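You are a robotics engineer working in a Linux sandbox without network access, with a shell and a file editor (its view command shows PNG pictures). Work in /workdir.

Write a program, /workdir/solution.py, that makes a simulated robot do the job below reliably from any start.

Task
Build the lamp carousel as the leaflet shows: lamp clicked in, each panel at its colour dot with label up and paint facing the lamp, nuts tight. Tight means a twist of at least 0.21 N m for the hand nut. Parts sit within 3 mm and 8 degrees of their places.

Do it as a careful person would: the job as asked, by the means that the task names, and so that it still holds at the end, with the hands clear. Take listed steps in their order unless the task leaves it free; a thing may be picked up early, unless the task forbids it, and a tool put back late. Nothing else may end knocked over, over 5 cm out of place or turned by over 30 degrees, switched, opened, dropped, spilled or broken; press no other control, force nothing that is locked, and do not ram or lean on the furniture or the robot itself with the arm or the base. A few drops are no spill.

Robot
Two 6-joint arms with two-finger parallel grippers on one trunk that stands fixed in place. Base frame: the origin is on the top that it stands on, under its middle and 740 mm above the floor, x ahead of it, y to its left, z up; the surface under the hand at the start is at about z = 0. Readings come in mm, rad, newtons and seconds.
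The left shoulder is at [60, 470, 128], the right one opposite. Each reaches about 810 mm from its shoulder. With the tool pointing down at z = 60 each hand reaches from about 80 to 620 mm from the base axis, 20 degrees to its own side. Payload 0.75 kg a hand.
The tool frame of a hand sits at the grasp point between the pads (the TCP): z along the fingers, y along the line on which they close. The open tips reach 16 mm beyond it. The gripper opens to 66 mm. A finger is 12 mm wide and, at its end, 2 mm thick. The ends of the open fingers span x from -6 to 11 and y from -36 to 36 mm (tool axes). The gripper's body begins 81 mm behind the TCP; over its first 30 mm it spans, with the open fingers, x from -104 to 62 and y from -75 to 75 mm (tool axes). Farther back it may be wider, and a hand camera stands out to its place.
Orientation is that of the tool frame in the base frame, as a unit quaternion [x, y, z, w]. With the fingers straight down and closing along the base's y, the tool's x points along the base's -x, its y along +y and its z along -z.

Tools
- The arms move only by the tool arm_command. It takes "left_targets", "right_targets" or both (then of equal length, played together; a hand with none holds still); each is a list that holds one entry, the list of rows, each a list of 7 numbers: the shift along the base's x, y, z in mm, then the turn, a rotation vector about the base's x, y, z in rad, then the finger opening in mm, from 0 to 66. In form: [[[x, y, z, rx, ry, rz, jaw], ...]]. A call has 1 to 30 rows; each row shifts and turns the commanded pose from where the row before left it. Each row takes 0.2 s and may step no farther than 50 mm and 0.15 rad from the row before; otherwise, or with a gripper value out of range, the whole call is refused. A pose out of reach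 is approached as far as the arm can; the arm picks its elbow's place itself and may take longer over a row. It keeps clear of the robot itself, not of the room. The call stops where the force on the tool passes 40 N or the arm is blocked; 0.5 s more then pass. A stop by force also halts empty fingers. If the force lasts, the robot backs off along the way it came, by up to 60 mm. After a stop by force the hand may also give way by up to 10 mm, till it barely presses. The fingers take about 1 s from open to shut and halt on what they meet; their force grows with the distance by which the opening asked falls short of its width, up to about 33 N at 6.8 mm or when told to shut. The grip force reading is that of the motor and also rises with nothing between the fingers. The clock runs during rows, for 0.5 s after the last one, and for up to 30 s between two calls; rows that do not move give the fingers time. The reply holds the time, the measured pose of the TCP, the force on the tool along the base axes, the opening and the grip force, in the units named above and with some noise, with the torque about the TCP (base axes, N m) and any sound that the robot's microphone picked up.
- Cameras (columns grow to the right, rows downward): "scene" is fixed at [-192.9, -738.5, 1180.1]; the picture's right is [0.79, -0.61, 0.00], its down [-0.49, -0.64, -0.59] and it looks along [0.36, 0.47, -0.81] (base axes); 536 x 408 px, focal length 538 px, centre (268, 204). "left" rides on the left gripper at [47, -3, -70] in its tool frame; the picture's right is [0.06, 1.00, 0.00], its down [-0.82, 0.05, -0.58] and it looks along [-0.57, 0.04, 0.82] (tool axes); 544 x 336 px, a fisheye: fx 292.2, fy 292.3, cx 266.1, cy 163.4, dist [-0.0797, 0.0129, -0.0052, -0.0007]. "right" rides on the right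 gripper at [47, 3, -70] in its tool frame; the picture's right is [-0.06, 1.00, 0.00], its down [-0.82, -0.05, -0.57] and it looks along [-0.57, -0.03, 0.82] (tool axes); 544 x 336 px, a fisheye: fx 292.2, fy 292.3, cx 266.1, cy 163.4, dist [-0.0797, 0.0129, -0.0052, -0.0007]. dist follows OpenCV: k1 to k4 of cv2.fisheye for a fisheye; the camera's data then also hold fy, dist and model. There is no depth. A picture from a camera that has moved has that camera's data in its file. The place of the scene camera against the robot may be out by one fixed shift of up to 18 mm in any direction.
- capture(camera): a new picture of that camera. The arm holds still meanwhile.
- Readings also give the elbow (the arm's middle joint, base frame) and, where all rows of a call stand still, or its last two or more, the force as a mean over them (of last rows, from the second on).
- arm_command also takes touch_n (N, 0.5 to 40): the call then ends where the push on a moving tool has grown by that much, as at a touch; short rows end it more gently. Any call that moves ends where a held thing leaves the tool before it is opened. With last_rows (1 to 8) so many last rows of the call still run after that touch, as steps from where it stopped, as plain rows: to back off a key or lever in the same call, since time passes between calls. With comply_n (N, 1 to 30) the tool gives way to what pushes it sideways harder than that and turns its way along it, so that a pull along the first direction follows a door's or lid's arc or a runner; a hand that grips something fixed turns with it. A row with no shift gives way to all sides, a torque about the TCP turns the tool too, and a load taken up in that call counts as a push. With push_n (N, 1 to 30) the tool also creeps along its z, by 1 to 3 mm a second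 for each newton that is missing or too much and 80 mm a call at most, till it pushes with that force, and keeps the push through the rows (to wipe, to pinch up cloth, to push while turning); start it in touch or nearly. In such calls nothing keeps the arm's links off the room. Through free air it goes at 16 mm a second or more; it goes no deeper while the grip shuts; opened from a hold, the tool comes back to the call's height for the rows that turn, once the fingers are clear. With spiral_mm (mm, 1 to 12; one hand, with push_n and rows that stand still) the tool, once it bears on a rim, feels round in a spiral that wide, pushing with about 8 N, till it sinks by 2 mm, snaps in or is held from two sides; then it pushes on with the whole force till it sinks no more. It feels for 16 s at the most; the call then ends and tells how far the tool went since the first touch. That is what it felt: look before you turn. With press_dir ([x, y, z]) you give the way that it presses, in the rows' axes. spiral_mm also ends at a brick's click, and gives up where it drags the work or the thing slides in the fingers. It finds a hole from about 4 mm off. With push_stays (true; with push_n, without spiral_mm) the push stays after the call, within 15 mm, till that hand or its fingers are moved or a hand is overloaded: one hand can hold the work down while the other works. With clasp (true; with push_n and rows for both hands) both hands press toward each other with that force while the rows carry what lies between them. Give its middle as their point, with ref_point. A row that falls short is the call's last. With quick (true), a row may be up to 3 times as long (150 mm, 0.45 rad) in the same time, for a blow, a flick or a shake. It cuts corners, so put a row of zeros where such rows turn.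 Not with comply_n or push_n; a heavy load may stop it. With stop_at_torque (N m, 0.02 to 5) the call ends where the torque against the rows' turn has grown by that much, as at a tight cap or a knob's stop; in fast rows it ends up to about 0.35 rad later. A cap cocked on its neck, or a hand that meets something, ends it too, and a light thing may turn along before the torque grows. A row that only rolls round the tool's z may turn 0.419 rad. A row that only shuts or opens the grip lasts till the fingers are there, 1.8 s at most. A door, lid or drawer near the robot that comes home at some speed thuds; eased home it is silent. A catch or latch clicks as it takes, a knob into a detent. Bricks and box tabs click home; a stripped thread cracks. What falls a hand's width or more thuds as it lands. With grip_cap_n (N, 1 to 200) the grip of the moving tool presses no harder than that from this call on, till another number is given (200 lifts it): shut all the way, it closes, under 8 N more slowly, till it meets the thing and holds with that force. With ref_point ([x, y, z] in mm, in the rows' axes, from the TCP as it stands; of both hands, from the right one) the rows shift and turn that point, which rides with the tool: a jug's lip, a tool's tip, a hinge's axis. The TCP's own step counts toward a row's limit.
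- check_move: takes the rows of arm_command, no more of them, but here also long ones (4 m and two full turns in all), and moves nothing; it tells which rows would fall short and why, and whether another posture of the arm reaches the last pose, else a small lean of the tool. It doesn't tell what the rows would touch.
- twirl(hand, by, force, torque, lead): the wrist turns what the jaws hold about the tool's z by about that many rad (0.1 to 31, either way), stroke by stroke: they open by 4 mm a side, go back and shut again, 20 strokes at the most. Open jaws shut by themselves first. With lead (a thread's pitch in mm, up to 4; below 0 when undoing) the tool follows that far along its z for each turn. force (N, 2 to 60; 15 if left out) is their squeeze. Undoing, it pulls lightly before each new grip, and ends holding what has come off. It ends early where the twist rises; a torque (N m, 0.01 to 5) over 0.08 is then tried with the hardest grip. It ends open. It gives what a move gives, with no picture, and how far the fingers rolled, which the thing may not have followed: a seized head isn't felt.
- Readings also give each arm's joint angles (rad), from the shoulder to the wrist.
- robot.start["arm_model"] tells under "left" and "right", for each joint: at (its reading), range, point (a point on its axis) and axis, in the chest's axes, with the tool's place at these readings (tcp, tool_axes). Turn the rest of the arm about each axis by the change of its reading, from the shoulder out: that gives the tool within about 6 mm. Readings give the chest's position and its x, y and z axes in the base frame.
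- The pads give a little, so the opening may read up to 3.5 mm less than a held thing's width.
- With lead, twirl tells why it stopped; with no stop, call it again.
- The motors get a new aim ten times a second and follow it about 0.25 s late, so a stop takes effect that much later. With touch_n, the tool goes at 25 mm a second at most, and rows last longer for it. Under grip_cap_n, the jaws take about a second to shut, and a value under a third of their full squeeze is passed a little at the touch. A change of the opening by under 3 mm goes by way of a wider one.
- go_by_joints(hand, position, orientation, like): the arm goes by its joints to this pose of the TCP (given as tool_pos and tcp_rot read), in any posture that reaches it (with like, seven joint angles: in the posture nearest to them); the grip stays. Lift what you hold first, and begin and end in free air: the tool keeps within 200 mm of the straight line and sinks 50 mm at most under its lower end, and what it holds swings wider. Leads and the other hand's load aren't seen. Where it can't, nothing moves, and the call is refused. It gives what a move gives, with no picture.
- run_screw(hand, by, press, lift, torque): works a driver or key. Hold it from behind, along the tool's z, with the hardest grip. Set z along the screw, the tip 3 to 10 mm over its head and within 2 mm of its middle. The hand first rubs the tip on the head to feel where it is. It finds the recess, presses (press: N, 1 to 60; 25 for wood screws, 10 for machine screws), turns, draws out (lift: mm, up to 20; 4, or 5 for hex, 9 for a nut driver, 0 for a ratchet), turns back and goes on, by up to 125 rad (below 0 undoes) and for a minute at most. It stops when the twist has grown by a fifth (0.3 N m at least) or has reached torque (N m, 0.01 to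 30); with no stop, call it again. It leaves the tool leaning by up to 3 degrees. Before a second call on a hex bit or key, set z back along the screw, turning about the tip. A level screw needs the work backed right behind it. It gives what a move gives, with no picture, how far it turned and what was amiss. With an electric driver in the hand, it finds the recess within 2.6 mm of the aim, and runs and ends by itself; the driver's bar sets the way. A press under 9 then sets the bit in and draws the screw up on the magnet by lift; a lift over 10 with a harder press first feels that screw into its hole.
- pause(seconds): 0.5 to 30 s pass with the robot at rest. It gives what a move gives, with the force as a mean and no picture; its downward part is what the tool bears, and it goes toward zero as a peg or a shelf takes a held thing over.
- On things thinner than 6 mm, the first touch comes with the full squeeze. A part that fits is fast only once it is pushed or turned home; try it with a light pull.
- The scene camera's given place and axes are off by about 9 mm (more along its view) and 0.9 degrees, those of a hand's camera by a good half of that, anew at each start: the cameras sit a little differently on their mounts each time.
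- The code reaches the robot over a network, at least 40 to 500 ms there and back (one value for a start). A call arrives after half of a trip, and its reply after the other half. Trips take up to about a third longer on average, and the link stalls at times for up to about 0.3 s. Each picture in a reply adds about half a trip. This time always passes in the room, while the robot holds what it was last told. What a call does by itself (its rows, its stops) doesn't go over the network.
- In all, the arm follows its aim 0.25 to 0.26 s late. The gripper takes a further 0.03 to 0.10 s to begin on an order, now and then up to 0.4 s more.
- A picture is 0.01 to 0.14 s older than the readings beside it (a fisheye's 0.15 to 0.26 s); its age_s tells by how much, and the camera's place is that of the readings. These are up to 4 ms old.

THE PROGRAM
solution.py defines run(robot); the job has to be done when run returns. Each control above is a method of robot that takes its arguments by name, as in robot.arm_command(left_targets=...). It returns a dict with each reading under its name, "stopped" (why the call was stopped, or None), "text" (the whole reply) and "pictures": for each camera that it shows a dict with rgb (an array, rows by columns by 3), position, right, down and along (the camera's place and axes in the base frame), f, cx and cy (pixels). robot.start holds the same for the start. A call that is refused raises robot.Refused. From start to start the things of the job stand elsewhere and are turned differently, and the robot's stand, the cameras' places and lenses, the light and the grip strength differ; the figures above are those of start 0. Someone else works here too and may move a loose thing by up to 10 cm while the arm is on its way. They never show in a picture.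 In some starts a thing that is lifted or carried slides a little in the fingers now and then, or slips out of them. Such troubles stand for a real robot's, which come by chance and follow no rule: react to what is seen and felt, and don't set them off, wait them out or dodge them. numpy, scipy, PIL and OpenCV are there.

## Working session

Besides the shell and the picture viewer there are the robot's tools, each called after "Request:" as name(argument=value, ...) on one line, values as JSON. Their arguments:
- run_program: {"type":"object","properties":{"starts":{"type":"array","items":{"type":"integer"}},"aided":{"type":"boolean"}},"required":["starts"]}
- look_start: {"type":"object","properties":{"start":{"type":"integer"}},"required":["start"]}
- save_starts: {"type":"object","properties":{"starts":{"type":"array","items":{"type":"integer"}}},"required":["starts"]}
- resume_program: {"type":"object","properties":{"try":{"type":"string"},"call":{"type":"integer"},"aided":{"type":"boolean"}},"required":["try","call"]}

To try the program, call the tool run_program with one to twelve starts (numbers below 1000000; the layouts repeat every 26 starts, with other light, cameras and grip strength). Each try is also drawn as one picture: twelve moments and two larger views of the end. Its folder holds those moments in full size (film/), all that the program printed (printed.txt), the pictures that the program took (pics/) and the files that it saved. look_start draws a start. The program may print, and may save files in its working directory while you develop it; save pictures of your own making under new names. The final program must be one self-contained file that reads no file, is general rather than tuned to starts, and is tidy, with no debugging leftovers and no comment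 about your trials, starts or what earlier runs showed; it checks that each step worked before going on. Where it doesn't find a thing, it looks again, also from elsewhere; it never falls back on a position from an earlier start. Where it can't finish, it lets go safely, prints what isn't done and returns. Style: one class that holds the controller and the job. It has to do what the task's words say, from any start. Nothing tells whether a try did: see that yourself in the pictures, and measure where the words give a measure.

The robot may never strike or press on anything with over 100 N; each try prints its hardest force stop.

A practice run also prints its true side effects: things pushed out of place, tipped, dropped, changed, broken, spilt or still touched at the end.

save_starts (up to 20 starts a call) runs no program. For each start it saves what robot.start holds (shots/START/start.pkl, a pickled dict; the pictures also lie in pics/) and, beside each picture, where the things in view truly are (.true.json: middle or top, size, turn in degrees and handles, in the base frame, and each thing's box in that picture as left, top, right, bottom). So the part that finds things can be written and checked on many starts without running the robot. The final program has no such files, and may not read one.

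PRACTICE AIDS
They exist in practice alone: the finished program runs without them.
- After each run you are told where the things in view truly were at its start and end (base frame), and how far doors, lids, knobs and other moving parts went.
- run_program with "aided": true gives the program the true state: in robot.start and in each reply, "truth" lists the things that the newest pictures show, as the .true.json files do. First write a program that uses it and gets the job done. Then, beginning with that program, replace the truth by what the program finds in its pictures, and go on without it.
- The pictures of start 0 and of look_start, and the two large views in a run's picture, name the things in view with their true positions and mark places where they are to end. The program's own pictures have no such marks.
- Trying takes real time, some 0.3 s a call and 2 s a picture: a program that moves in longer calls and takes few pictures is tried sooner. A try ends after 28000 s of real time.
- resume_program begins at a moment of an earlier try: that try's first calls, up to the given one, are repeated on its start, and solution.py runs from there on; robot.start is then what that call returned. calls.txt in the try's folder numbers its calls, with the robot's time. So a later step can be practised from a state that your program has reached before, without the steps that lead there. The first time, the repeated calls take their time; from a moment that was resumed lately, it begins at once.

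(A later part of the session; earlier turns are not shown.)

```bash
cd /workdir; cat src/e_hands.py src/g_job.py
```

```text
    # ------------------------------------------------------------ choosing grips and views

    def other(self, arm):
        return self.right if arm is self.left else self.left

    def merit(self, arm, tools, rise, opening, solids):
        """How comfortable each tool pose is, also when raised or drawn back; below zero it is of no use."""
        flat = tools.reshape(-1, 4, 4)
        joints, margin = self.joints_for(arm, np.array([flat, shift(0, 0, rise) @ flat, flat @ shift(0, 0, -35)]))
        margin, out = margin.min(0), np.full(len(flat), -1.0)
        good = np.flatnonzero((margin > 0) & (flat[:, 2, 2] < -0.4))
        if len(good):
            room = self.room(arm, joints[0, good], solids, opening)
            out[good] = np.where(room < 1.5, -1, np.minimum(margin[good] / 30, 1) ** 0.5 * np.clip(room / 12, 0, 1) ** 0.7
                                 * (1 - 0.03 * joints[0, good, 5] ** 2) * (1 - 0.1 * joints[0, good, 3] ** 2))
        return out.reshape(tools.shape[:-2])

    def station_merit(self, arm, thing, frame, rise, options):
        """The merit of each grip, for each turn of a part that sits at this pose."""
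        hold = HOLDS[thing.kind]
        solids = self.solids((thing, self.left, self.right))
        return self.merit(arm, frame @ hold.turns[:, None] @ options, rise + 8, min(hold.opening, hold.width + 10), solids)

    def plan(self, thing, seat, stops=(), least=0.25):
        """The next move that brings a part to a seat, by way of one of the stops if need be: merit, arm, grip and seat."""
        hold = HOLDS[thing.kind]
        lean = np.arccos(np.clip(-hold.grips[:, 2, 2], -1, 1))
        upright = np.cos(lean) ** 2 * np.where(hold.grips[:, 2, 0] > 0.01, 0.9, 1)

        def merits(place):
            return [self.station_merit(arm, thing, self.frame(place.parent) @ place.local, place.gates[0], hold.grips)
                    * np.exp(-(lean / place.lean) ** 2) for arm in self.arms.values()]

        def hop(start, end, place):
            moves = []
            for arm, here, there in zip(self.arms.values(), start, end):
                merit = np.maximum(here.max(0), 0) * np.maximum(there.max(0), 0) * upright
                best = merit.argmax()
                moves.append(Record(merit=merit[best], arm=arm, grip=hold.turns[here[:, best].argmax()] @ hold.grips[best], seat=place))
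            return max(moves, key=lambda move: move.merit)

        start, end = merits(seat_on(None, self.frame(thing), thing.seat.gates[0] + 10)), merits(seat)
        moves = [hop(start, end, seat)]
        for stop in stops if moves[0].merit < least else ():
            middle = merits(stop)
            moves.append(hop(start, middle, stop))
            moves[-1].merit = 0.6 * min(moves[-1].merit, hop(middle, end, seat).merit)
        return max(moves, key=lambda move: move.merit)

    def expected_news(self, arm, thing, camera, solids):
        """What a picture from this camera pose would tell about a thing."""
        edges, frame = self.visible_edges(thing, camera, solids), inverse(camera) @ self.frame(thing)
        edges = edges[in_view(arm.window, project(arm.window.lens, apply(frame, edges[:, :3])))]
        if len(edges) < 15:
            return np.zeros((6, 6))
        _, normals, slope = edge_geometry(arm.window, edges, frame)
        return edge_news(slope, normals, np.full(len(edges), 0.5), np.zeros(len(edges)))[0]

    def viewpoints(self, arm, point, solids, near=140, far=280):
        """Tool poses in free air from which the camera has a point in view, the nearest first."""
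        yaw, lean, off, aside, distance = self.rng.uniform((-np.pi, -0.2, 0.25, -0.2, near), (np.pi, 1.1, 0.65, 0.2, far), (500, 5)).T
        target = arm.camera.local[:3, 3] + distance[:, None] * unit(np.c_[-np.sin(off), aside, np.cos(off)])
        tools = pose(place=point) @ pointing(yaw, lean) @ pose(place=-target)
        joints, margin = self.joints_for(arm, tools)
        good = np.flatnonzero((margin > 8) & (abs(joints[:, 5]) < 2.2) & (abs(joints[:, 3]) < 1.6))
        good = good[self.room(arm, joints[good], solids, 66) > 24] if len(good) else good
        return tools[good[np.argsort(distance[good])]]

    def watch(self, arm, thing, anchor, room_for=()):
        """Takes a hand to where its camera tells most about the foot of a thing against another one."""
        frame, prior = self.frame(thing), self.doubt(thing, anchor) + np.diag(np.repeat([1, 0.01], 3) ** 2)
        tools = self.viewpoints(arm, frame[:3, 3], self.solids((arm,)) + list(room_for))
        tools = tools[np.unique((np.linspace(0, 1, 24, endpoint=False) ** 1.5 * len(tools)).astype(int))[:len(tools)]]
        hiding = [self.solids((arm, each), cameras=True) for each in (thing, anchor)]
        carry, costs = adjoint(self.relative(anchor, thing)), []
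        for tool in tools:
            own, frames = (self.expected_news(arm, each, tool @ arm.camera.local, solids) for each, solids in zip((thing, anchor), hiding))
            vague = np.diag(np.repeat([3, 0.02], 3) ** -2.0)
            noise = np.linalg.inv(own + 1e-4 * vague) + carry @ np.linalg.inv(frames + vague) @ carry.T
            left = prior - prior @ np.linalg.solve(prior + noise, prior)
            costs.append(np.diag(left) @ (1, 1, 0.3, 900, 900, 900 * (len(HOLDS[thing.kind].turns) < 24)))
        for tool in tools[np.argsort(costs)[:4]]:
            if self.travel(arm, tool, optional=True):
                return True
        return False

    def park(self, arm):
        """Takes a hand back towards its own shoulder, high above the work."""
        side = np.sign(SHOULDER[arm.name][1])
        tool = shift(250, side * 370, 290) @ pointing(-side * 0.5, 0)
        if length(self.frame(arm)[:3, 3] - tool[:3, 3]) > 20:
            self.travel(arm, tool)

    # ------------------------------------------------------------ taking and putting

    def servo(self, arm, goal, point, look, near, turn_within):
        """Moves and looks until a hand is near the pose that goal() gives, best of all at one point of its tool frame."""
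        for step in range(5):
            tool = goal()
            miss = length((apply(tool, point) - apply(self.frame(arm), point)) * (1, 1, 0.4))
            if miss > 20 or step < 3 and length(to_twist(inverse(self.frame(arm)) @ tool)[3:]) > turn_within:
                self.travel(arm, tool)
            elif step and miss < near:
                return
            self.settle(arm, apply(tool, point), point, near / 2, 2)
            look()

    def locate(self, arm, thing):
        """Finds a thing in a new picture. It may have been shifted a little, or what it stands in may have."""
        shot = self.snap(arm)
        if thing.parent is None:
            found = self.see(shot, thing, 0.5, SHIFTED)
        else:
            under, found = self.see(shot, thing.parent, 0.45, SHIFTED), self.see(shot, thing, 0.45)
            if not under and found is False:
                self.loosen(thing.parent, SHIFTED)
                found = self.see(shot, thing, 0.6)
            found = found or under
        if not found:
            raise RuntimeError(f"the {thing.name} isn't where it was")

    def approach(self, arm, thing, grip):
        """Brings the open fingers round a thing."""
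        self.set_jaw(arm, HOLDS[thing.kind].opening)
        self.servo(arm, lambda: self.frame(thing) @ grip @ shift(0, 0, -HOVER), PINCH, lambda: self.locate(arm, thing), 8, 1.5 * DEG)
        for back, within in ((22, 3), (7, 2), (0, 0.8)):
            self.settle(arm, apply(self.frame(thing) @ grip, PINCH - back * Z), PINCH, within, 4)

    def shut_on(self, arm, thing, force):
        self.set_jaw(arm, 0, force)
        if not self.feels(arm, thing):
            raise RuntimeError(f"the fingers missed the {thing.name}")

    def take(self, arm, thing, grip):
        self.approach(arm, thing, grip)
        self.shut_on(arm, thing, HOLDS[thing.kind].force)
        self.grasped(arm, thing)
        self.settle(arm, apply(self.frame(arm), PINCH) + (thing.seat.gates[0] + 12) * Z, PINCH, 2, 2)
        self.check_load(arm, self.snap(arm))

    @staticmethod
    def feels(arm, thing):
        width = HOLDS[thing.kind].width
        return max(width - 5, 0.8) < arm.opening < width + 3

    def grasped(self, arm, thing):
        """The fingers have centred a part between them, and turned it to lie along their pads."""
        arm.held = thing
        self.attach(thing, arm)
        pinch, across = apply(inverse(thing.local), PINCH), thing.local[1, :3]
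        middle = pinch * (0, thing.kind == "panel", 1) + 85 * unit(pinch * (1, 1, 0)) * (thing.kind == "ring")
        self.loosen(thing, self.play(arm, 0.6, 1.5, 0.012, 0.03) + (thing.kind == "nut") * spread(1, 1, 1, 0, 0, 0.1))
        axes = [Z] + [np.cross(Z, unit(middle * (1, 1, 0)) if thing.kind == "ring" else X)] * (thing.kind in ("panel", "ring"))
        slopes = np.array([np.r_[across, np.cross(middle, across)]] + [np.r_[0, 0, 0, np.cross(axis, across)] for axis in axes])
        miss = np.array([apply(thing.local, middle)[1]] + [axis @ across for axis in axes])
        self.constrain(thing, arm, np.linalg.lstsq(slopes, -miss, rcond=None)[0], slopes, [0.3] + [0.012] * len(axes))

    @staticmethod
    def play(arm, along, across, pitch, roll):
        """Doubt about a held part: shifts along and across the pads, and turns within them and against them."""
        about = adjoint(inverse(arm.held.local) @ pose(place=PINCH))
        return about @ spread(along, across, along, roll, pitch, roll) @ about.T

    def check_load(self, arm, shot):
        """Finds the part that a hand holds in a picture; it may have slid."""
        self.loosen(arm.held, self.play(arm, 0.15, 0.1, 0.002, 0.001))
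        return self.see(shot, arm.held, 0.45, self.play(arm, 3, 0.7, 0.05, 0.01))

    def look_over(self, arm, seat, lookers):
        """Finds a held part and what it is to go on in new pictures."""
        for looker in lookers:
            shot = self.snap(looker)
            if seat.parent is not None and self.see(shot, seat.parent, 0.45, SHIFTED) is False:
                raise RuntimeError(f"the {seat.parent.name} isn't where it was")
            if seat.parent is not None and arm.held.kind == "nut":
                self.see(shot, *self.named("ring"))
            self.check_load(arm, shot)

    def put(self, arm, seat):
        """Lets the part in a hand down into a seat while the other hand watches. Returns its pose there."""
        thing, helper = arm.held, self.other(arm)
        merit = self.station_merit(arm, thing, self.frame(seat.parent) @ seat.local, seat.gates[0], inverse(thing.local)[None])
        local = seat.local @ HOLDS[thing.kind].turns[merit.argmax()]

        def goal(height):
            return self.frame(seat.parent) @ shift(0, 0, height) @ local @ inverse(thing.local)

        def aim(gate, views):
            for view in range(views):
                if view == 0 or np.linalg.eigvalsh(self.doubt(thing, seat.parent)[:2, :2])[-1] > 0.5 ** 2:
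                    self.watch(helper, thing, seat.parent, placed(goal(0), SWEEP if thing.kind == "nut" else hand_solids(arm.opening)))
                    self.look_over(arm, seat, [helper])
            self.servo(arm, lambda: goal(gate + 5), thing.local[:3, 3], lambda: self.look_over(arm, seat, (arm, helper)), 2.5, DEG)

        self.travel(arm, goal(seat.gates[0] + 13))
        self.look_over(arm, seat, [arm])
        if seat.parent is None:
            self.lower(arm, local, seat, 12, 0)
            return local
        for gate, end in zip(seat.gates, [height + 8 for height in seat.gates[1:]] + [0]):
            for attempt, feeler in enumerate(FEELERS):
                aim(gate, 2 if attempt == 0 else int(attempt % 3 == 2))
                aimed = local @ shift(*feeler, 0)
                self.settle(arm, apply(self.frame(seat.parent) @ aimed, (gate + 3) * Z), thing.local[:3, 3], 0.45)
                passed = self.lower(arm, aimed, seat, gate, end)
                if self.bites(arm) if thing.kind == "nut" else passed and (end or self.is_down(arm, aimed, seat)):
                    break
                self.loosen(thing, self.play(arm, 0.7, 0.2, 0.01, 0.003))
                self.slide(arm, (gate + 6 - self.height_over(thing, seat)) * Z, thing.local[:3, 3], free=False)
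            else:
                raise RuntimeError(f"the {thing.name} doesn't go in")
        return local

    def height_over(self, thing, seat):
        return (inverse(seat.local) @ self.relative(thing, seat.parent))[2, 3]

    def lower(self, arm, local, seat, gate, end):
        """Lets a part down past a gate, in steps so short that it only leans where it catches. Tells whether it got down."""
        thing = arm.held
        for height in [level for level in (gate - 3, gate - 8, gate - 17, gate - 45, gate - 85) if level > end + 2] + [end]:
            lever = 0.7 * (gate - height) * Z
            point = apply(thing.local, lever)
            for _ in range(2):
                self.slide(arm, apply(self.frame(seat.parent) @ local, lever + height * Z) - apply(self.frame(arm), point), point, 6, False)
                self.note("lower", height, to_twist(inverse(local) @ self.relative(thing, seat.parent)) * np.repeat([1, 1 / DEG], 3), self.reply[arm.name + "_contact_force"])
                if self.height_over(thing, seat) < height + (5 if height == gate - 3 else 3):
                    break
            else:
                return False
        return True

    def is_down(self, arm, local, seat):
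        """Looks whether a part has truly gone down, and not just slid up in the fingers, and helps it on."""
        for _ in range(3):
            self.loosen(arm.held, self.play(arm, 0.7, 0.2, 0.005, 0.003))
            self.look_over(arm, seat, (arm, self.other(arm)))
            self.note("down?", to_twist(inverse(local) @ self.relative(arm.held, seat.parent)) * np.repeat([1, 1 / DEG], 3))
            if self.height_over(arm.held, seat) < 3:
                return True
            if not self.lower(arm, local, seat, 0, 0):
                break
        return False

    def release(self, arm, seat, local):
        thing = arm.held
        self.set_jaw(arm, min(HOLDS[thing.kind].opening, HOLDS[thing.kind].width + 10))
        arm.held, thing.seat = None, seat
        self.assume(thing, seat.parent, local, (0.6, 0.6, 0.6, 0.01, 0.02, 0.015) if seat.parent else (2, 2, 0.02, 1e-4, 1e-4, 0.2 if thing.kind == "nut" else 0.03))
        self.slide(arm, -35 * self.frame(arm)[:3, 2], PINCH)

    # ------------------------------------------------------------ screwing

    def roll(self, arm, angle, down=0.0):
        """Turns a hand about its own axis while it goes down by so much. Returns the twist that the wrist then gives."""
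        shares = np.linspace(0, 1, 2 + int(abs(angle) / 0.144))[1:]
        self.send(arm, arm.command @ shift(0, 0, down * shares) @ spin(2, angle * shares), free=False)
        self.note("roll", round(angle, 2), "T", self.reply[arm.name + "_torque"], "F", self.reply[arm.name + "_contact_force"], "w", arm.opening, "lag6", round(solve_joints(arm.name, arm.command)[0][5] - arm.joints[5], 3), "nut in tool", [apply(self.relative(each, arm), 11 * Z).round(1) for each in self.named("nut") if length(self.relative(each, arm)[:3, 3]) < 50])
        return -arm.command[:3, 2] @ self.reply[arm.name + "_torque"]

    def wrist_range(self, arm, limit):
        """The angles between which a hand that stands over the carousel can roll freely."""
        angles, now = np.linspace(-limit - 0.2, limit + 0.2, 25), arm.joints[5]
        room = self.room(arm, arm.joints + np.outer(angles - now, np.eye(6)[5]), self.solids((arm, *self.family(self.base))))
        ends = angles[(room < 8) | (abs(angles) > limit + 0.1)]
        return max(ends[ends < now], default=now - 0.2) + 0.2, min(ends[ends > now], default=now + 0.2) - 0.2

    def bites(self, arm):
        """Gives a nut that rests on its rod a first turn, and tries with a light pull whether the thread holds it."""
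        arm.held.turned = min(2.6, self.wrist_range(arm, 2.75)[1] - arm.joints[5])
        self.roll(arm, arm.held.turned, 2.5)
        pressing, height = arm.command, self.frame(arm)[2, 3]
        self.slide(arm, 5 * Z, PINCH, free=False)
        self.note("PULL", round(self.frame(arm)[2, 3] - height, 1), self.reply[arm.name + "_contact_force"])
        if self.frame(arm)[2, 3] < height + 1.3:
            self.send(arm, [pressing @ shift(0, 0, -2.5)], free=False)
            return True
        self.roll(arm, -arm.held.turned)
        return False

    def regrip(self, arm, nut, wrist, force):
        """Lets go of a nut on its rod, turns the wrist back to an angle and grips the nut again."""
        self.set_jaw(arm, 38)
        self.roll(arm, wrist - arm.joints[5])
        self.loosen(nut, spread(0, 0, 0.2, 0, 0, 0.15))
        self.locate(arm, nut)
        for _ in range(2):
            miss = apply(self.frame(nut), (11.5 + 7 * length(self.frame(arm)[:2, 2])) * Z) - apply(self.frame(arm), SPINDLE)
            if length(miss * (1, 1, 0.8)) > 1.8:
                self.slide(arm, miss, SPINDLE)
        self.shut_on(arm, nut, force)

    def turn_nut(self, arm, nut, angle):
        twist = self.roll(arm, angle, LEAD * angle * (nut.turned < RUN_DOWN))
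        nut.turned += angle
        nut.local = nut.local @ spin(2, -angle)
        nut.local[2, 3] = THREAD_START - LEAD * min(nut.turned, RUN_DOWN)
        return twist

    def screw_down(self, arm, nut):
        """Runs a nut down with a light grip, then turns it on in short steps with the hardest one until it is tight."""
        self.park(self.other(arm))
        if length(self.relative(nut, arm)[:3, 3]) > 40:
            turns, grip = HOLDS["nut"].turns, self.move.grip
            self.approach(arm, nut, turns[self.station_merit(arm, nut, self.frame(nut), 10, grip[None]).argmax()] @ grip)
        low, high = self.wrist_range(arm, 2.15)
        if high - low < 1:
            raise RuntimeError("the hand has no room to turn the nut")
        while nut.turned < RUN_DOWN - 0.5:
            angle = min(high - low, RUN_DOWN - 0.3 - nut.turned)
            self.regrip(arm, nut, np.clip(-angle / 2, low, high - angle), 15)
            self.idling.append(self.turn_nut(arm, nut, angle))
        friction, twists = np.median(self.idling), [0]
        for _ in range(4):
            self.regrip(arm, nut, np.clip(-0.9, low, high - 1), 200)
            twists = [0]
            while arm.joints[5] < high and max(twists) < 1.6 * TIGHT and sum(np.array(twists) > 0.6 * TIGHT) < 6:
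                twists.append(self.turn_nut(arm, nut, 0.25) - friction)
            self.note("TWISTS", np.round(twists, 2), "friction", round(friction, 3), "grip", self.reply[arm.name + "_gripper_force"])
            if np.mean(np.sort(twists)[-2:]) > 1.1 * TIGHT:
                break
        self.set_jaw(arm, 38)
        self.slide(arm, -35 * self.frame(arm)[:3, 2], PINCH)
        if max(twists) < TIGHT:
            raise RuntimeError("the nut doesn't get tight")
        self.loosen(nut, spread(0, 0, 0.2, 0, 0, 0.2))
        self.locate(arm, nut)
        self.real(nut)

    # ------------------------------------------------------------ the job

    def free_spots(self, thing):
        """Seats on the bare table that both arms reach best."""
        spots = lattice(range(60, 480, 35), range(-210, 220, 35), [0])
        room = clearance(spots[:, None] + np.outer((60, 110), Z), 0, self.solids((thing, self.left, self.right)), 60)
        spots = spots[(room > 55) & (clearance(spots[:, None] + 45 * Z, 0, self.solids((thing, self.left, self.right)), 60) > 44.9)]
        reach = np.maximum(*(length(spots - shoulder) for shoulder in SHOULDER.values()))
        return [seat_on(None, pose(place=spot), 0) for spot in spots[np.argsort(reach)[:24:2]]]

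    def click_in(self, arm):
        for _ in range(4):
            if not self.clicked:
                self.push(arm, -3 * Z)
        if not self.clicked:
            raise RuntimeError("the lamp didn't click")

    def carry(self, thing, seat, stops):
        """One move of a part, to its seat or to a stop on the way there."""
        if not any(arm.held is thing for arm in self.arms.values()):
            self.move = self.plan(thing, seat, stops)
            self.note("===", thing.name, self.move.arm.name, "merit", round(self.move.merit, 3), "lean", round(np.arccos(-self.move.grip[2, 2] * 0.99999) / DEG), "final" if self.move.seat is seat else "relay")
            if self.move.merit <= 0:
                raise RuntimeError(f"no grip brings the {thing.name} to its place")
            self.park(self.other(self.move.arm))
            self.take(self.move.arm, thing, self.move.grip)
        arm, self.clicked = self.move.arm, False
        local = self.put(arm, self.move.seat)
        if self.move.seat is seat and thing.kind == "nut":
            arm.held, thing.seat = None, seat
            self.assume(thing, self.base, shift(*local[:2, 3], THREAD_START - LEAD * thing.turned)
                        @ spin(2, heading(self.relative(thing, self.base)[:3, 0])), (0.3, 0.3, 0.3, 0.005, 0.005, 0.1))
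            return
        if self.move.seat is seat and thing.kind == "lamp":
            self.click_in(arm)
        self.release(arm, self.move.seat, local)
        self.inspect(thing, local, arm)

    def inspect(self, thing, local, arm):
        """Checks that a part has stayed where a hand let go of it."""
        verdicts = []
        for looker in (self.other(arm), arm) if thing.parent else (arm,):
            shot = self.snap(looker)
            self.see(shot, self.base)
            verdicts.append(self.see(shot, thing, 0.4, spread(2, 2, 6, 0.03, 0.03, 0.03)))
            if verdicts[-1]:
                break
        miss = to_twist(inverse(local) @ thing.local)
        self.note("left", verdicts, miss * np.repeat([1, 1 / DEG], 3))
        self.real(thing)
        if thing.kind != "lamp" and (verdicts.count(False) == len(verdicts) or thing.parent and miss[2] > 4):
            thing.seat = seat_on(thing.parent, local, thing.seat.gates[0])
            raise RuntimeError(f"the {thing.name} hasn't stayed in place")

    def back_off(self, arm):
        """Opens a hand that carries nothing, and draws a hand out from between the parts."""
        if arm.held and not self.feels(arm, arm.held):
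            self.attach(arm.held, None)
            arm.held = None
        if arm.held is None and arm.jaw < 1:
            self.set_jaw(arm, arm.opening + 12)
        if self.room(arm, arm.joints, self.solids((arm, arm.held))) < 15:
            self.slide(arm, 35 * (Z if arm.held else -self.frame(arm)[:3, 2]), PINCH, free=False)

    def regroup(self, thing):
        """After a mishap: frees the hands, looks over the table and finds again whatever has moved."""
        for arm in self.arms.values():
            self.back_off(arm)
        shots = []
        missing = [each for each in self.things if each.kind in MARKS and each.kind in EDGES and each.parent is None and each is not thing]
        missing += [thing] * (thing.parent is None or thing.parent.kind != "hand")
        for views in OVERLOOKS:
            shots += self.overlook(views)
            missing = [each for each in missing if not self.find_again(shots, each)]
            if not any(each is thing or each is self.base for each in missing):
                return
        raise LookupError("lost sight of the " + ", ".join(each.name for each in missing))

    def find_again(self, shots, thing):
        found = self.confirm(shots, thing)
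        if found or thing.parent and found is None:
            return True
        if thing is self.base:
            return self.find_base(shots)
        return thing.kind in MARKS and self.find(shots, thing.kind, thing)

    def fit(self, thing, seat, stops=()):
        """Brings a part to its seat, going on from wherever a mishap leaves it."""
        trouble = None
        for _ in range(8):
            try:
                if trouble:
                    self.regroup(thing)
                trouble = None
                if thing.seat is not seat:
                    self.carry(thing, seat, [*stops, *(self.free_spots(thing) if thing.kind in STANDS_ALONE else ())])
                if thing.seat is seat:
                    if thing.kind == "nut":
                        self.screw_down(self.move.arm, thing)
                    return
            except RuntimeError as mishap:
                self.note("MISHAP", mishap)
                print(f"Trying again: {mishap}.")
                trouble = mishap
        raise RuntimeError(f"gave up on the {thing.name}")

    def fit_alike(self, kind, seats, relay):
        """Brings like parts to their seats, the one that is hardest to reach first."""
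        parts = self.named(kind)
        seats = sorted(seats, key=lambda seat: self.plan(parts[0], seat).merit)
        for k, seat in enumerate(seats):
            part = max(parts, key=lambda each: self.plan(each, seat, self.free_spots(each)[:4] * (not relay)).merit)
            parts = [each for each in parts if each is not part]
            self.fit(part, seat, seats[k + 1:] * relay)
            self.to_do.remove(kind)

    def build(self):
        """The steps of the leaflet, in its order."""
        self.survey()
        slots = {colour + " panel": seat_on(self.base, slot, HOLDER_TOP - PLATE) for colour, slot in SLOTS.items()}
        seats = {"lamp": seat_on(self.base, shift(0, 0, PLATE), SOCKET_TOP - PLATE),
                 "narrow tube": seat_on(self.base, shift(0, 0, PLATE), 126, SOCKET_TOP - PLATE),
                 "wide tube": seat_on(self.base, shift(0, 0, PLATE), 126, HUB_TOP - PLATE),
                 "lid": seat_on(self.base, shift(0, 0, 123), 19), **slots}
        while self.to_do[0] in seats:
            name = self.to_do[0]
            self.fit(*self.named(name), seats[name], [slots[each] for each in self.to_do[1:] if each in slots and name in slots])
            self.to_do.remove(name)
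        self.fit_alike("spacer", [seat_on(self.base, rod @ shift(0, 0, PLATE), ROD_TOP - PLATE) for rod in RODS], True)
        self.fit(*self.named("ring"), seat_on(self.base, shift(0, 0, 138), ROD_TOP - 138))
        self.to_do.remove("ring")
        self.fit_alike("nut", [seat_on(self.base, rod @ shift(0, 0, ROD_TOP - 3), 3, lean=7 * DEG) for rod in RODS], False)

    def withdraw(self):
        """Puts back what a hand still holds, and takes both hands away from the work."""
        for arm in self.arms.values():
            with suppress(RuntimeError, self.robot.Refused):
                if arm.held and self.feels(arm, arm.held):
                    self.release(arm, arm.held.seat, self.put(arm, arm.held.seat))
            with suppress(RuntimeError, self.robot.Refused):
                self.back_off(arm)
                self.park(arm)

    def work(self):
        try:
            self.build()
            print("The carousel is built.")
        except (RuntimeError, LookupError, self.robot.Refused) as reason:
            self.note(__import__("traceback").format_exc())
            print(f"Stopped: {reason}. Not done: {', '.join(self.to_do)}.")
        self.withdraw()


def run(robot):
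    Builder(robot).work()
```

```bash
cd /workdir; cat src/f_survey.py src/x_dev.py; cat tmp/common.py tmp/mk.sh tmp/sv.sh
```

```text
    # ------------------------------------------------------------ finding things

    def review(self, shots):
        """Goes through earlier pictures, with the arms believed to stand as they stood then."""
        now = Record(joints=[arm.joints for arm in self.arms.values()])
        for shot in [*shots, now]:
            for arm, joints in zip(self.arms.values(), shot.joints):
                self.set_joints(arm, joints)
            if shot is not now:
                yield shot

    def camera_of(self, shot):
        return chain(shot.arm.name, shot.joints[shot.arm is self.right], shot.arm.errors)[-1] @ shot.arm.camera.local

    def family(self, thing):
        """A thing and all that rides with it."""
        return [thing] + [rider for each in self.things if each.parent is thing for rider in self.family(each)]

    def tints_at(self, shots, points, grow=1.0):
        """The mean tint at each point over the pictures that show it; grey where none does."""
        total, count, solids = np.zeros((len(points), 3)), 1e-6, self.solids(self.arms.values(), cameras=True)
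        for shot in shots:
            camera = self.camera_of(shot)
            pixels = project(shot.lens, apply(inverse(camera), points))
            seen = (in_view(shot, pixels) & ~hidden(camera[:3, 3], points, solids, grow))[:, None]
            total += seen * (tints_of(sample(shot.rgb, pixels[None])[0]).T - (0, *GREY))
            count += seen
        return total / count + (0, *GREY)

    def scan(self, shots, marks, turns, middle, reach, solids=()):
        """Tries a thing in these turns all over a patch of table, outside the solids. Returns the best score and pose."""
        groups = [(tint, np.round(apply(turns, points) / CELL).astype(int)) for tint, points in marks]
        pad, (rows, columns) = max(abs(cells[..., :2]).max() for _, cells in groups), 2 * (np.array(reach) // CELL).astype(int) + 1
        grid = np.r_[middle[:2], 0] + CELL * np.dstack([*np.indices((rows + 2 * pad, columns + 2 * pad))
                                                        - np.reshape((rows // 2 + pad, columns // 2 + pad), (2, 1, 1)),
                                                        np.zeros((rows + 2 * pad, columns + 2 * pad))])
        planes = {tint: [likeness(tints_of(shot.rgb), tint) for shot in shots] for tint, _ in marks}

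        @lru_cache(maxsize=None)
        def layer(tint, level):
            total = np.zeros(grid.shape[:2], np.complex64)
            for shot, plane in zip(shots, planes[tint]):
                camera, points = self.camera_of(shot), grid + level * CELL * Z
                pixels, coarse = project(shot.lens, apply(inverse(camera), points)), points[2::4, 2::4]
                clear = ~hidden(camera[:3, 3], coarse.reshape(-1, 3), solids, 3).reshape(coarse.shape[:2])
                total += in_view(shot, pixels) * cv2.resize(clear.astype(np.float32), grid.shape[1::-1]) * (sample(plane, pixels) + 1j)
            return total

        places = grid[pad:pad + rows, pad:pad + columns]
        free, best = clearance(places[:, :, None] + 13 * Z, 0, solids) > 12, (-1, None)
        for k, turn in enumerate(turns):
            score = free * 1.0
            for tint, cells in groups:
                total = sum(layer(tint, z)[pad + x:pad + x + rows, pad + y:pad + y + columns] for x, y, z in cells[k])
                score *= (total.real / (total.imag + 0.15 * len(cells[k]))) ** (1 / len(groups))
            if score.max() > best[0]:
                best = score.max(), pose(place=places.reshape(-1, 3)[score.argmax()]) @ turn
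        return best

    def spot(self, shots, kind, middle=TABLE[0], reach=TABLE[1], skip=(), ruled_out=()):
        """Where a thing of this kind stands clear of all others, or None."""
        marks, angles = MARKS[kind]
        turns = shift(0, 0, 14 * (kind == "ring")) @ spin(2, np.arange(*angles) * DEG)
        taken = [*ROBOT_SOLIDS, *ruled_out, *self.solids((*skip, *self.arms.values()), cameras=True)]
        score, frame = self.scan(shots, marks, turns, middle, reach, taken)
        self.note("spot", kind, round(score, 2), frame[:3, 3].round(), round(heading(frame[:3, 0]) / DEG))
        return frame if score > 0.42 else None

    def turned_to_dots(self, shot, frame):
        """The base's pose, from one that is right but for sixths of a turn; None if the dots don't tell."""
        dots = apply(frame, np.array([apply(slot, DOT) for slot in SLOTS.values()]))
        tints = self.tints_at([shot], (dots[:, None] + circles((0.1, 4), [0], 6)).reshape(-1, 3), -9).reshape(6, -1, 3)
        colours, hues = (tints[..., 1:] - GREY).mean(1), np.array(list(HUES.values())) * DEG
        fits = np.array([np.exp(-(wrapped(heading(colours) - np.roll(hues, k)) / 0.45) ** 2) @ np.minimum(length(colours) / 0.15, 1)
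                         for k in range(6)])
        self.note("dots", fits.round(1))
        return frame @ spin(2, fits.argmax() * 60 * DEG) if fits.max() > np.sort(fits)[-2] + 1.3 else None

    def find_base(self, shots):
        """Finds the base in each picture on its own, which also shows how the arms truly stand."""
        found = False
        for shot in self.review(shots):
            frame = self.spot([shot], "base", *((self.base.local[:3, 3], (90, 90)) if found else TABLE), self.things)
            frame = None if frame is None else self.turned_to_dots(shot, frame)
            if frame is not None:
                if not found:
                    self.base = self.base or self.add("base", frame, np.zeros(6))
                    self.assume(self.base, None, frame, (60, 60, 0.02, 1e-4, 1e-4, 0.2))
                self.constrain(self.base, shot.arm.camera, to_twist(inverse(self.base.local) @ frame), np.eye(6)[[0, 1, 5]], (5, 5, 0.05))
                found = self.see(shot, self.base, 0.55) or found
        return found

    def confirm(self, shots, thing):
        """Takes in all that the pictures show of a thing. Tells whether they show it, or None if none of them could."""
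        verdicts = [self.see(shot, thing, 0.6 if thing.kind == "nut" else 0.5) for shot in self.review(shots)]
        self.note("confirm", thing.name, "".join({True: "Y", False: "n", None: "."}[each] for each in verdicts))
        return verdicts.count(True) > verdicts.count(False) / 2 if set(verdicts) - {None} else None

    def find(self, shots, kind, known=None):
        """Looks for a thing that stands on the table, a new one unless one is given. Tells whether it was found."""
        thing = known or self.add(kind, shift(0, 0, -500), np.zeros(6))
        before, ruled_out = (thing.parent, thing.local), []
        for _ in range(3):
            frame = self.spot(shots, kind, *TABLE, self.family(thing) + [self.stand] * (kind == "ring"), ruled_out)
            if frame is None:
                break
            if known and kind.endswith("rack"):
                frame = frame @ spin(2, np.pi * (frame[:3, 0] @ before[1][:3, 0] < 0))
            self.assume(thing, None, frame, (4, 4, 0.02, 1e-4, 1e-4, {"nut": 0.25, "panel rack": 0.05, "lamp rack": 0.04}.get(kind, 1e-4)))
            if kind not in EDGES or self.confirm(shots, thing):
                thing.seat = seat_on(None, thing.local, 0)
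                if kind == "ring":
                    self.find_holes(shots, thing)
                return True
            ruled_out += placed(frame, [drum(8, 0, 20)])
        self.assume(thing, *before, (2, 2, 0.02, 1e-4, 1e-4, 0.02))
        if not known:
            self.things.remove(thing)
        return False

    def find_holes(self, shots, ring):
        """Turns the ring to where its holes show, and finds the stand under it."""
        angles, dents = np.arange(0, 360, 1.5) * DEG, 0
        for shot in shots:
            tints = self.tints_at([shot], apply(ring.local, ROD_CIRCLE * spin(2, angles)[:, :3, 0] + 6 * Z), -2)
            before, after = np.roll(tints, 4, 0), np.roll(tints, -4, 0)
            dent = np.minimum(length(tints - before), length(tints - after)) - length(before - after)
            dents += (np.clip(dent, 0, 0.4) * (np.minimum(before, after)[:, 1] > 0.7)).reshape(3, -1).sum(0)
        dents = dents + 0.7 * (np.roll(dents, 1) + np.roll(dents, -1))
        self.note("holes", dents.argmax() * 1.5, np.sort(dents)[[-1, -3, -6, -10]])
        self.assume(ring, None, ring.local @ spin(2, angles[dents.argmax()] - 30 * DEG), (2, 2, 0.02, 1e-4, 1e-4, 0.02))
        self.confirm(shots, ring)
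        frame = self.spot(shots, "ring stand", ring.local[:3, 3], (4, 4), self.things)
        if frame is not None:
            self.stand = self.stand or self.add("ring stand", frame, np.zeros(6))
            self.stand.local = frame

    def overlook(self, views):
        """Pictures of the table from both hands, high above it."""
        shots = []
        for arm, side in ((self.left, 1), (self.right, -1)):
            for x, y, yaw, lean in views:
                if self.travel(arm, shift(x, side * y, 330) @ pointing(-side * yaw * DEG, lean * DEG), optional=True):
                    shots.append(self.snap(arm))
            self.park(arm)
        return shots

    def survey(self):
        """Finds the base and everything that stands round it, looking from more places for what doesn't show."""
        for arm in self.arms.values():
            self.prepare(arm, self.robot.start["pictures"][arm.name])
        for arm in self.arms.values():
            self.park(arm)
        shots, rounds = self.overlook(OVERLOOKS[0]), list(OVERLOOKS[1:])

        def seek(*kinds):
            for kind in kinds:
                while not (self.find_base(shots) if kind == "base" else self.find(shots, kind)):
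                    if not rounds:
                        raise LookupError(f"didn't find the {kind}")
                    shots.extend(self.overlook(rounds.pop(0)))

        seek("base", "leaflet", "ring", "panel rack", "lamp rack")
        self.stock_lamp_rack(shots, *self.named("lamp rack"))
        panels = [self.add_rider("panel", seat_on(*self.named("panel rack"), slot, 16), (0.7, 0.8, 0.1, 0.01, 0.03, 0.015)) for slot in RACK_SLOTS]
        seek("wide tube", "narrow tube", "lid", "nut", "nut", "nut")
        self.walls = ROOM_WALLS
        self.tell_apart(shots, panels)

    def named(self, name):
        return [thing for thing in self.things if thing.name == name]

    def add_rider(self, kind, seat, sigma):
        self.add(kind, seat.local, sigma, seat.parent).seat = seat
        return self.things[-1]

    def stock_lamp_rack(self, shots, rack):
        """The lamp stands at one end of its rack, and the blue spacers beside it."""
        ends = [self.tints_at(shots, apply(rack.local @ RACK_PEGS[k], lattice([0], [0], range(40, 110, 10))))[:, 2].mean() for k in (0, 3)]
        self.note("ends", ends)
        self.assume(rack, None, rack.local @ spin(2, np.pi * (ends[0] > ends[1])), (2, 2, 0.02, 1e-4, 1e-4, 0.02))
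        self.add_rider("lamp", seat_on(rack, RACK_PEGS[0], 14), (0.5, 0.5, 0.1, 0.015, 0.015, 1e-4))
        for peg in RACK_PEGS[1:]:
            self.add_rider("spacer", seat_on(rack, peg, 30), (0.5, 0.5, 0.1, 0.01, 0.01, 1e-4))
        self.confirm(shots, rack)

    def tell_apart(self, shots, panels):
        """Finds each panel's painted side and its colour, looking from other sides until all six are told apart."""
        rack, sides, paints = panels[0].parent, spin(2, np.array([0, np.pi])), np.zeros((12, 2))
        for _ in range(6):
            faces = np.vstack([self.frame(panel) @ sides for panel in panels])
            points = apply(faces, lattice([-1.5], (-12, 0, 12), (60, 72, 84)))
            boards = [board for panel in panels for board in placed(self.frame(panel), SOLIDS["panel"])]

            def frontal(eye):
                return -(unit(eye - points[:, 4]) * faces[:, :3, 0]).sum(1)

            def liking(eye):
                return wanted @ (np.clip(frontal(eye), 0, 0.5) * (~hidden(eye, np.vstack(points), boards)).reshape(12, -1).mean(1))

            for shot in shots:
                colours = self.tints_at([shot], np.vstack(points), -0.5)[:, 1:].reshape(12, -1, 2) - GREY
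                colours = colours[range(12), np.argsort(length(colours))[:, -3]]
                better = (frontal(self.camera_of(shot)[:3, 3]) > 0.22) & (length(colours) > length(paints))
                paints[better] = colours[better]
            vivid = length(paints).reshape(6, 2)
            misses = abs(wrapped(heading(paints.reshape(6, 2, 2)[range(6), vivid.argmax(1)])[:, None] - np.array(list(HUES.values())) * DEG))
            names = linear_sum_assignment(misses ** 2)[1]
            told = (vivid.max(1) > np.maximum(0.38, 1.5 * vivid.min(1))) & (misses[range(6), names] < 28 * DEG)
            self.note("paints", vivid.T.round(2).tolist(), names, (misses[range(6), names] / DEG).round())
            if told.all():
                for panel, side, name in zip(panels, sides[vivid.argmax(1)], names):
                    panel.name, panel.local, panel.seat.local = list(HUES)[name] + " panel", panel.local @ side, panel.seat.local @ side
                return
            wanted = np.repeat(~told, 2) * np.where(length(paints) < 0.01, 1, 0.4) * np.tile(self.rng.uniform(0.5, 1, 2), 6)
            shots = [self.look_at(apply(rack.local, 70 * Z), 220, 330, liking)]
            self.confirm(shots, rack)
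        raise RuntimeError("couldn't tell the panels apart")

    def look_at(self, point, near, far, liking):
        """A picture of a point by a free hand, from where the camera's place is liked best."""
        views = [(liking((tool @ arm.camera.local)[:3, 3]), arm, tool) for arm in self.arms.values() if arm.held is None
                 for tool in self.viewpoints(arm, point, self.solids((arm,)), near, far)]
        for _, arm, tool in sorted(views, key=lambda view: -view[0])[:5]:
            if self.travel(arm, tool, optional=True):
                self.set_jaw(arm, 66)
                return self.snap(arm)
        raise RuntimeError("found no place to look from")


# ================= dev harness
import pickle, time, os, traceback, copy
cv2.setNumThreads(1)
np.set_printoptions(precision=2, suppress=True, linewidth=220)


class Tap:
    def __init__(s, robot):
        s.r = robot; s.start = robot.start; s.Refused = getattr(robot, 'Refused', KeyError); s.n = 0; s.log = []; s.truth = {}; s.events = []; s.t = 0; s.fr = []

    def __getattr__(s, name):
        if name.startswith('_'): raise AttributeError(name)
        def call(**k):
            r = getattr(s.r, name)(**k); s.n += 1; s.t = r.get('time_s', s.t)
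            if r.get('heard') or r.get('stopped'): s.events.append((s.n, r.get('heard'), r.get('stopped')))
            s.log.append((s.n, name, k, {a: b for a, b in r.items() if a != 'pictures'}))
            if 'truth' in r and name == 'capture': s.truth = r['truth']
            return r
        return call


def overlay(shot, marks, sc=2):
    im = cv2.resize(shot.lens['rgb'][:, :, ::-1], None, fx=sc, fy=sc, interpolation=cv2.INTER_CUBIC).copy()
    for name, uv, fits in marks:
        for p, f in zip(uv, fits):
            cv2.circle(im, tuple(np.round(((p + 0.5) * sc - 0.5) * 16).astype(int)), 14, (0, 255, 0) if f > .5 else (255, 0, 255), -1, cv2.LINE_AA, 4)
    return cv2.rotate(im, cv2.ROTATE_180)


class Dev(Builder):
    quiet = False; files = True

    def __init__(s, robot):
        s.out = open('dev.txt', 'a') if s.files else None; s.shot = None
        Builder.__init__(s, robot if isinstance(robot, Tap) else Tap(robot))

    def note(s, *a):
        while getattr(s.robot, 'events', None): s.note('EVENT', s.robot.events.pop(0))
        t = f'[{s.robot.n} {s.robot.t:.0f}s cpu{time.process_time():.0f}] ' + ' '.join(str(x) for x in a)
        if s.out: s.out.write(t + '\n'); s.out.flush()
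        elif not s.quiet: print(t)

    def state(s):
        return {k: v for k, v in s.__dict__.items() if k not in ('robot', 'out', 'shot')}

    def flush_shot(s):
        if s.shot is not None and s.files:
            os.makedirs('ov', exist_ok=True); cv2.imwrite(f'ov/{s.shot.n:04d}.jpg', overlay(s.shot, s.shot.marks), [1, 88])
        s.shot = None

    def prepare(s, arm, picture):
        s.flush_shot()
        if s.files:
            os.makedirs('st', exist_ok=True); pickle.dump((s.state(), arm.name, picture), open(f'st/{s.robot.n:04d}.pkl', 'wb'))
        shot = Builder.prepare(s, arm, picture); s.mark(shot); return shot

    def mark(s, shot):
        if not hasattr(shot, 'marks'): shot.marks = []; shot.n = s.robot.n; s.shot = shot

    def match(s, shot, thing, *a, **k):
        s.mark(shot); fr = s.relative(thing, shot.arm.camera); sg = np.sqrt(np.diag(s.doubt(thing, shot.arm.camera)))
        f = Builder.match(s, shot, thing, *a, **k)
        if f is not None:
            shot.marks.append((thing.name, project(shot.lens, apply(fr @ from_twist(f.twist), f.edges[:, :3])), f.fits))
            if thing.kind != 'hand' or f.share < 0.8:
                s.note(f'  {shot.arm.name[0]} sees {thing.name} n{len(f.edges)} sh{f.share:.2f} sur{f.surprise:.1f}', f.twist[:3].round(1), (f.twist[3:] / DEG).round(1), 'sg', sg[:3].round(1), (sg[3:] / DEG).round(1))
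        else: s.note(f'  {shot.arm.name[0]} no view of {thing.name}')
        return f

    def travel(s, arm, tool, **k):
        r = Builder.travel(s, arm, tool, **k)
        e = to_twist(inverse(tool) @ s.frame(arm))
        s.note('travel', arm.name[0], tool[:3, 3].round(), 'q', arm.joints, 'miss', e[:3].round(1), (e[3:] / DEG).round(1), '' if r else 'NO WAY'); return r

    def slide(s, arm, way, point=(0, 0, 0), *a, **k):
        p = apply(s.frame(arm), point); Builder.slide(s, arm, way, point, *a, **k)
        s.note('slide', arm.name[0], way.round(1), 'miss', (apply(s.frame(arm), point) - p - way).round(1))

    def learn_lag(s, arm, joints, aims, turned, free):
        s.robot.fr.append((s.robot.n, arm.name, joints, aims, arm.joints, free, arm.in_step, arm.held.kind if arm.held else None, arm.lag.copy()))
        Builder.learn_lag(s, arm, joints, aims, turned, free)

    def set_jaw(s, arm, *a, **k):
        Builder.set_jaw(s, arm, *a, **k); s.note('jaw', arm.name[0], arm.jaw, '->', arm.opening, s.reply[arm.name + '_gripper_force'])

    def save(s, tag):
        pickle.dump((s.state(), s.robot.n), open(f'ck_{tag}.pkl', 'wb')); s.note('CHECKPOINT', tag)

    @classmethod
    def resume(c, robot, path):
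        s = c.__new__(c); s.out = open('dev.txt', 'a'); s.shot = None; s.robot = Tap(robot)
        st, s.robot.n = pickle.load(open('/workdir/runs/' + path, 'rb')); s.__dict__.update(st); return s

    def real(s, thing):
        names = {'lamp': 'xenon lamp', 'narrow tube': 'narrow filter tube', 'wide tube': 'wide filter tube', 'lid': 'filter lid', 'spacer': 'spacer tube', 'ring': 'top ring', 'nut': 'hand nut', 'base': 'carousel base'}
        name = names.get(thing.kind) or thing.name.replace('panel', 'exposure panel')
        tr = s.robot.truth; tr = tr['things'] if isinstance(tr, dict) and tr else tr
        s.note('TRUE', thing.name, [(t['centre'], t['yaw'], t['tilt']) for t in tr if t['name'] == name], 'est', s.frame(thing)[:3, 3].round(1))

    def finish(s):
        s.flush_shot(); pickle.dump(s.robot.log, open('log.pkl', 'wb')); pickle.dump(s.robot.fr, open('fr.pkl', 'wb'))

    def from_truth(s, truth):
        tr = {}
        for t in (truth['things'] if isinstance(truth, dict) else truth): tr.setdefault(t['name'], []).append(t)
        at = lambda t, a=0, z=0: shift(t['centre'][0], t['centre'][1], z) @ spin(2, (t['yaw'] + a) * DEG)
        flat = lambda d, a: (d, d, 0.02, 1e-4, 1e-4, a * DEG)
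        s.base = s.add('base', at(tr['carousel base'][0], 90), flat(2, 1))
        P = np.array([tr[c + ' exposure panel'][0]['centre'] for c in ('yellow', 'blue', 'purple', 'orange') if c + ' exposure panel' in tr])
        t = tr['red exposure panel'][0]; s.panel_rack = s.add('panel rack', at(t, 90) @ shift(-38, 0, 0), flat(3, 1))
        s.panels = {c: s.add('panel', sl, (0.7, 0.8, 0.1, 0.01, 0.03, 0.015), s.panel_rack, c + ' panel') for c, sl in zip(('yellow', 'green', 'blue', 'purple', 'red', 'orange'), RACK_SLOTS)}
        s.lamp_rack = s.add('lamp rack', at(tr['xenon lamp'][0], 90) @ shift(0, -78, 0), flat(2, 1))
        s.lamp = s.add('lamp', RACK_PEGS[0], (0.5, 0.5, 0.1, 0.015, 0.015, 1e-4), s.lamp_rack)
        s.spacers = [s.add('spacer', p, (0.5, 0.5, 0.1, 0.01, 0.01, 1e-4), s.lamp_rack) for p in RACK_PEGS[1:]]
        s.narrow = s.add('narrow tube', at(tr['narrow filter tube'][0]), flat(2, 0.01))
        s.wide = s.add('wide tube', at(tr['wide filter tube'][0]), flat(2, 0.01))
        s.lid = s.add('lid', at(tr['filter lid'][0]), flat(2, 0.01))
        s.ring = s.add('ring', at(tr['top ring'][0], 90, 14), flat(2, 1))
        s.nuts = [s.add('nut', at(t), flat(2, 0.01)) for t in tr.get('hand nut', [])]
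        s.walls = ROOM_WALLS
        for t in s.things: t.seat = seat_on(t.parent, t.local, {'lamp': 14, 'spacer': 30, 'panel': 16}.get(t.kind, 0))

def layout_of(robot):
    import json, glob
    tr = robot.start['truth']; tr = tr['things'] if isinstance(tr, dict) else tr
    B = [t for t in tr if t['name'] == 'carousel base'][0]['centre'][:2]; R = [t for t in tr if t['name'] == 'top ring'][0]['centre'][:2]
    return int(np.argmin(length(np.array(LAYOUTS) - (B + R))))


def dev_run(robot, job, cls=None):
    b = (cls or Dev)(robot); pickle.dump(robot.start, open('start.pkl', 'wb'))
    try: job(b)
    except Exception as e:
        b.note(traceback.format_exc()); print('FAILED', repr(e))
    print('left to do', b.to_do, 'calls', b.robot.n, 'cpu', round(time.process_time()))
    b.finish()
LAYOUTS = [[191.0, -5.0, 323.0, 326.0], [290.0, -11.0, 465.0, 264.0], [249.0, -23.0, 416.0, 347.0], [270.0, -21.0, 427.0, 294.0], [284.0, -12.0, 486.0, 298.0], [267.0, -5.0, 436.0, 313.0], [237.0, 39.0, 415.0, 366.0], [210.0, -27.0, 404.0, 282.0], [261.0, -25.0, 485.0, 308.0], [254.0, -12.0, 448.0, 298.0], [285.0, 0.0, 435.0, 285.0], [215.0, 34.0, 418.0, 351.0], [285.0, 0.0, 505.0, 280.0], [284.0, 42.0, 425.0, 336.0], [287.0, -61.0, 439.0, 222.0], [346.0, -65.0, 496.0, 228.0], [322.0, -15.0, 469.0, 299.0], [304.0, -8.0, 478.0, 291.0], [281.0, -7.0, 477.0, 280.0], [268.0, -12.0, 438.0, 272.0], [322.0, -19.0, 494.0, 295.0], [285.0, 0.0, 451.0, 279.0], [263.0, -20.0, 467.0, 277.0], [249.0, -20.0, 447.0, 316.0], [285.0, -100.0, 470.0, 220.0], [308.0, 32.0, 428.0, 341.0]]
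cd /workdir; cat tmp/common.py tmp/j.py > tmp/job.py; python3 tools/build.py tmp/job.py; python3 -c "import ast;ast.parse(open('solution.py').read())"; date
cd /workdir; python3 tools/build.py lib; (python3 tools/sv.py "$1" v > tmp/f0.txt &  python3 tools/sv.py "$2" v > tmp/f1.txt; wait); cat tmp/f0.txt tmp/f1.txt | sed 's/^\[0 0s cpu[0-9]*\] //' | awk '/^spot base/{next} /^spot nut/{s=s" | nut "$3" "$4$5$6;next} /^spot/{s=s" "substr($2,1,4)" "($3+0>0?$3:$4);next} /sees nut/{s=s" "substr($5,3);next} /^0[0-9][0-9]_/{print $1,$2,$3,s; s=""}' | cut -c1-330
```

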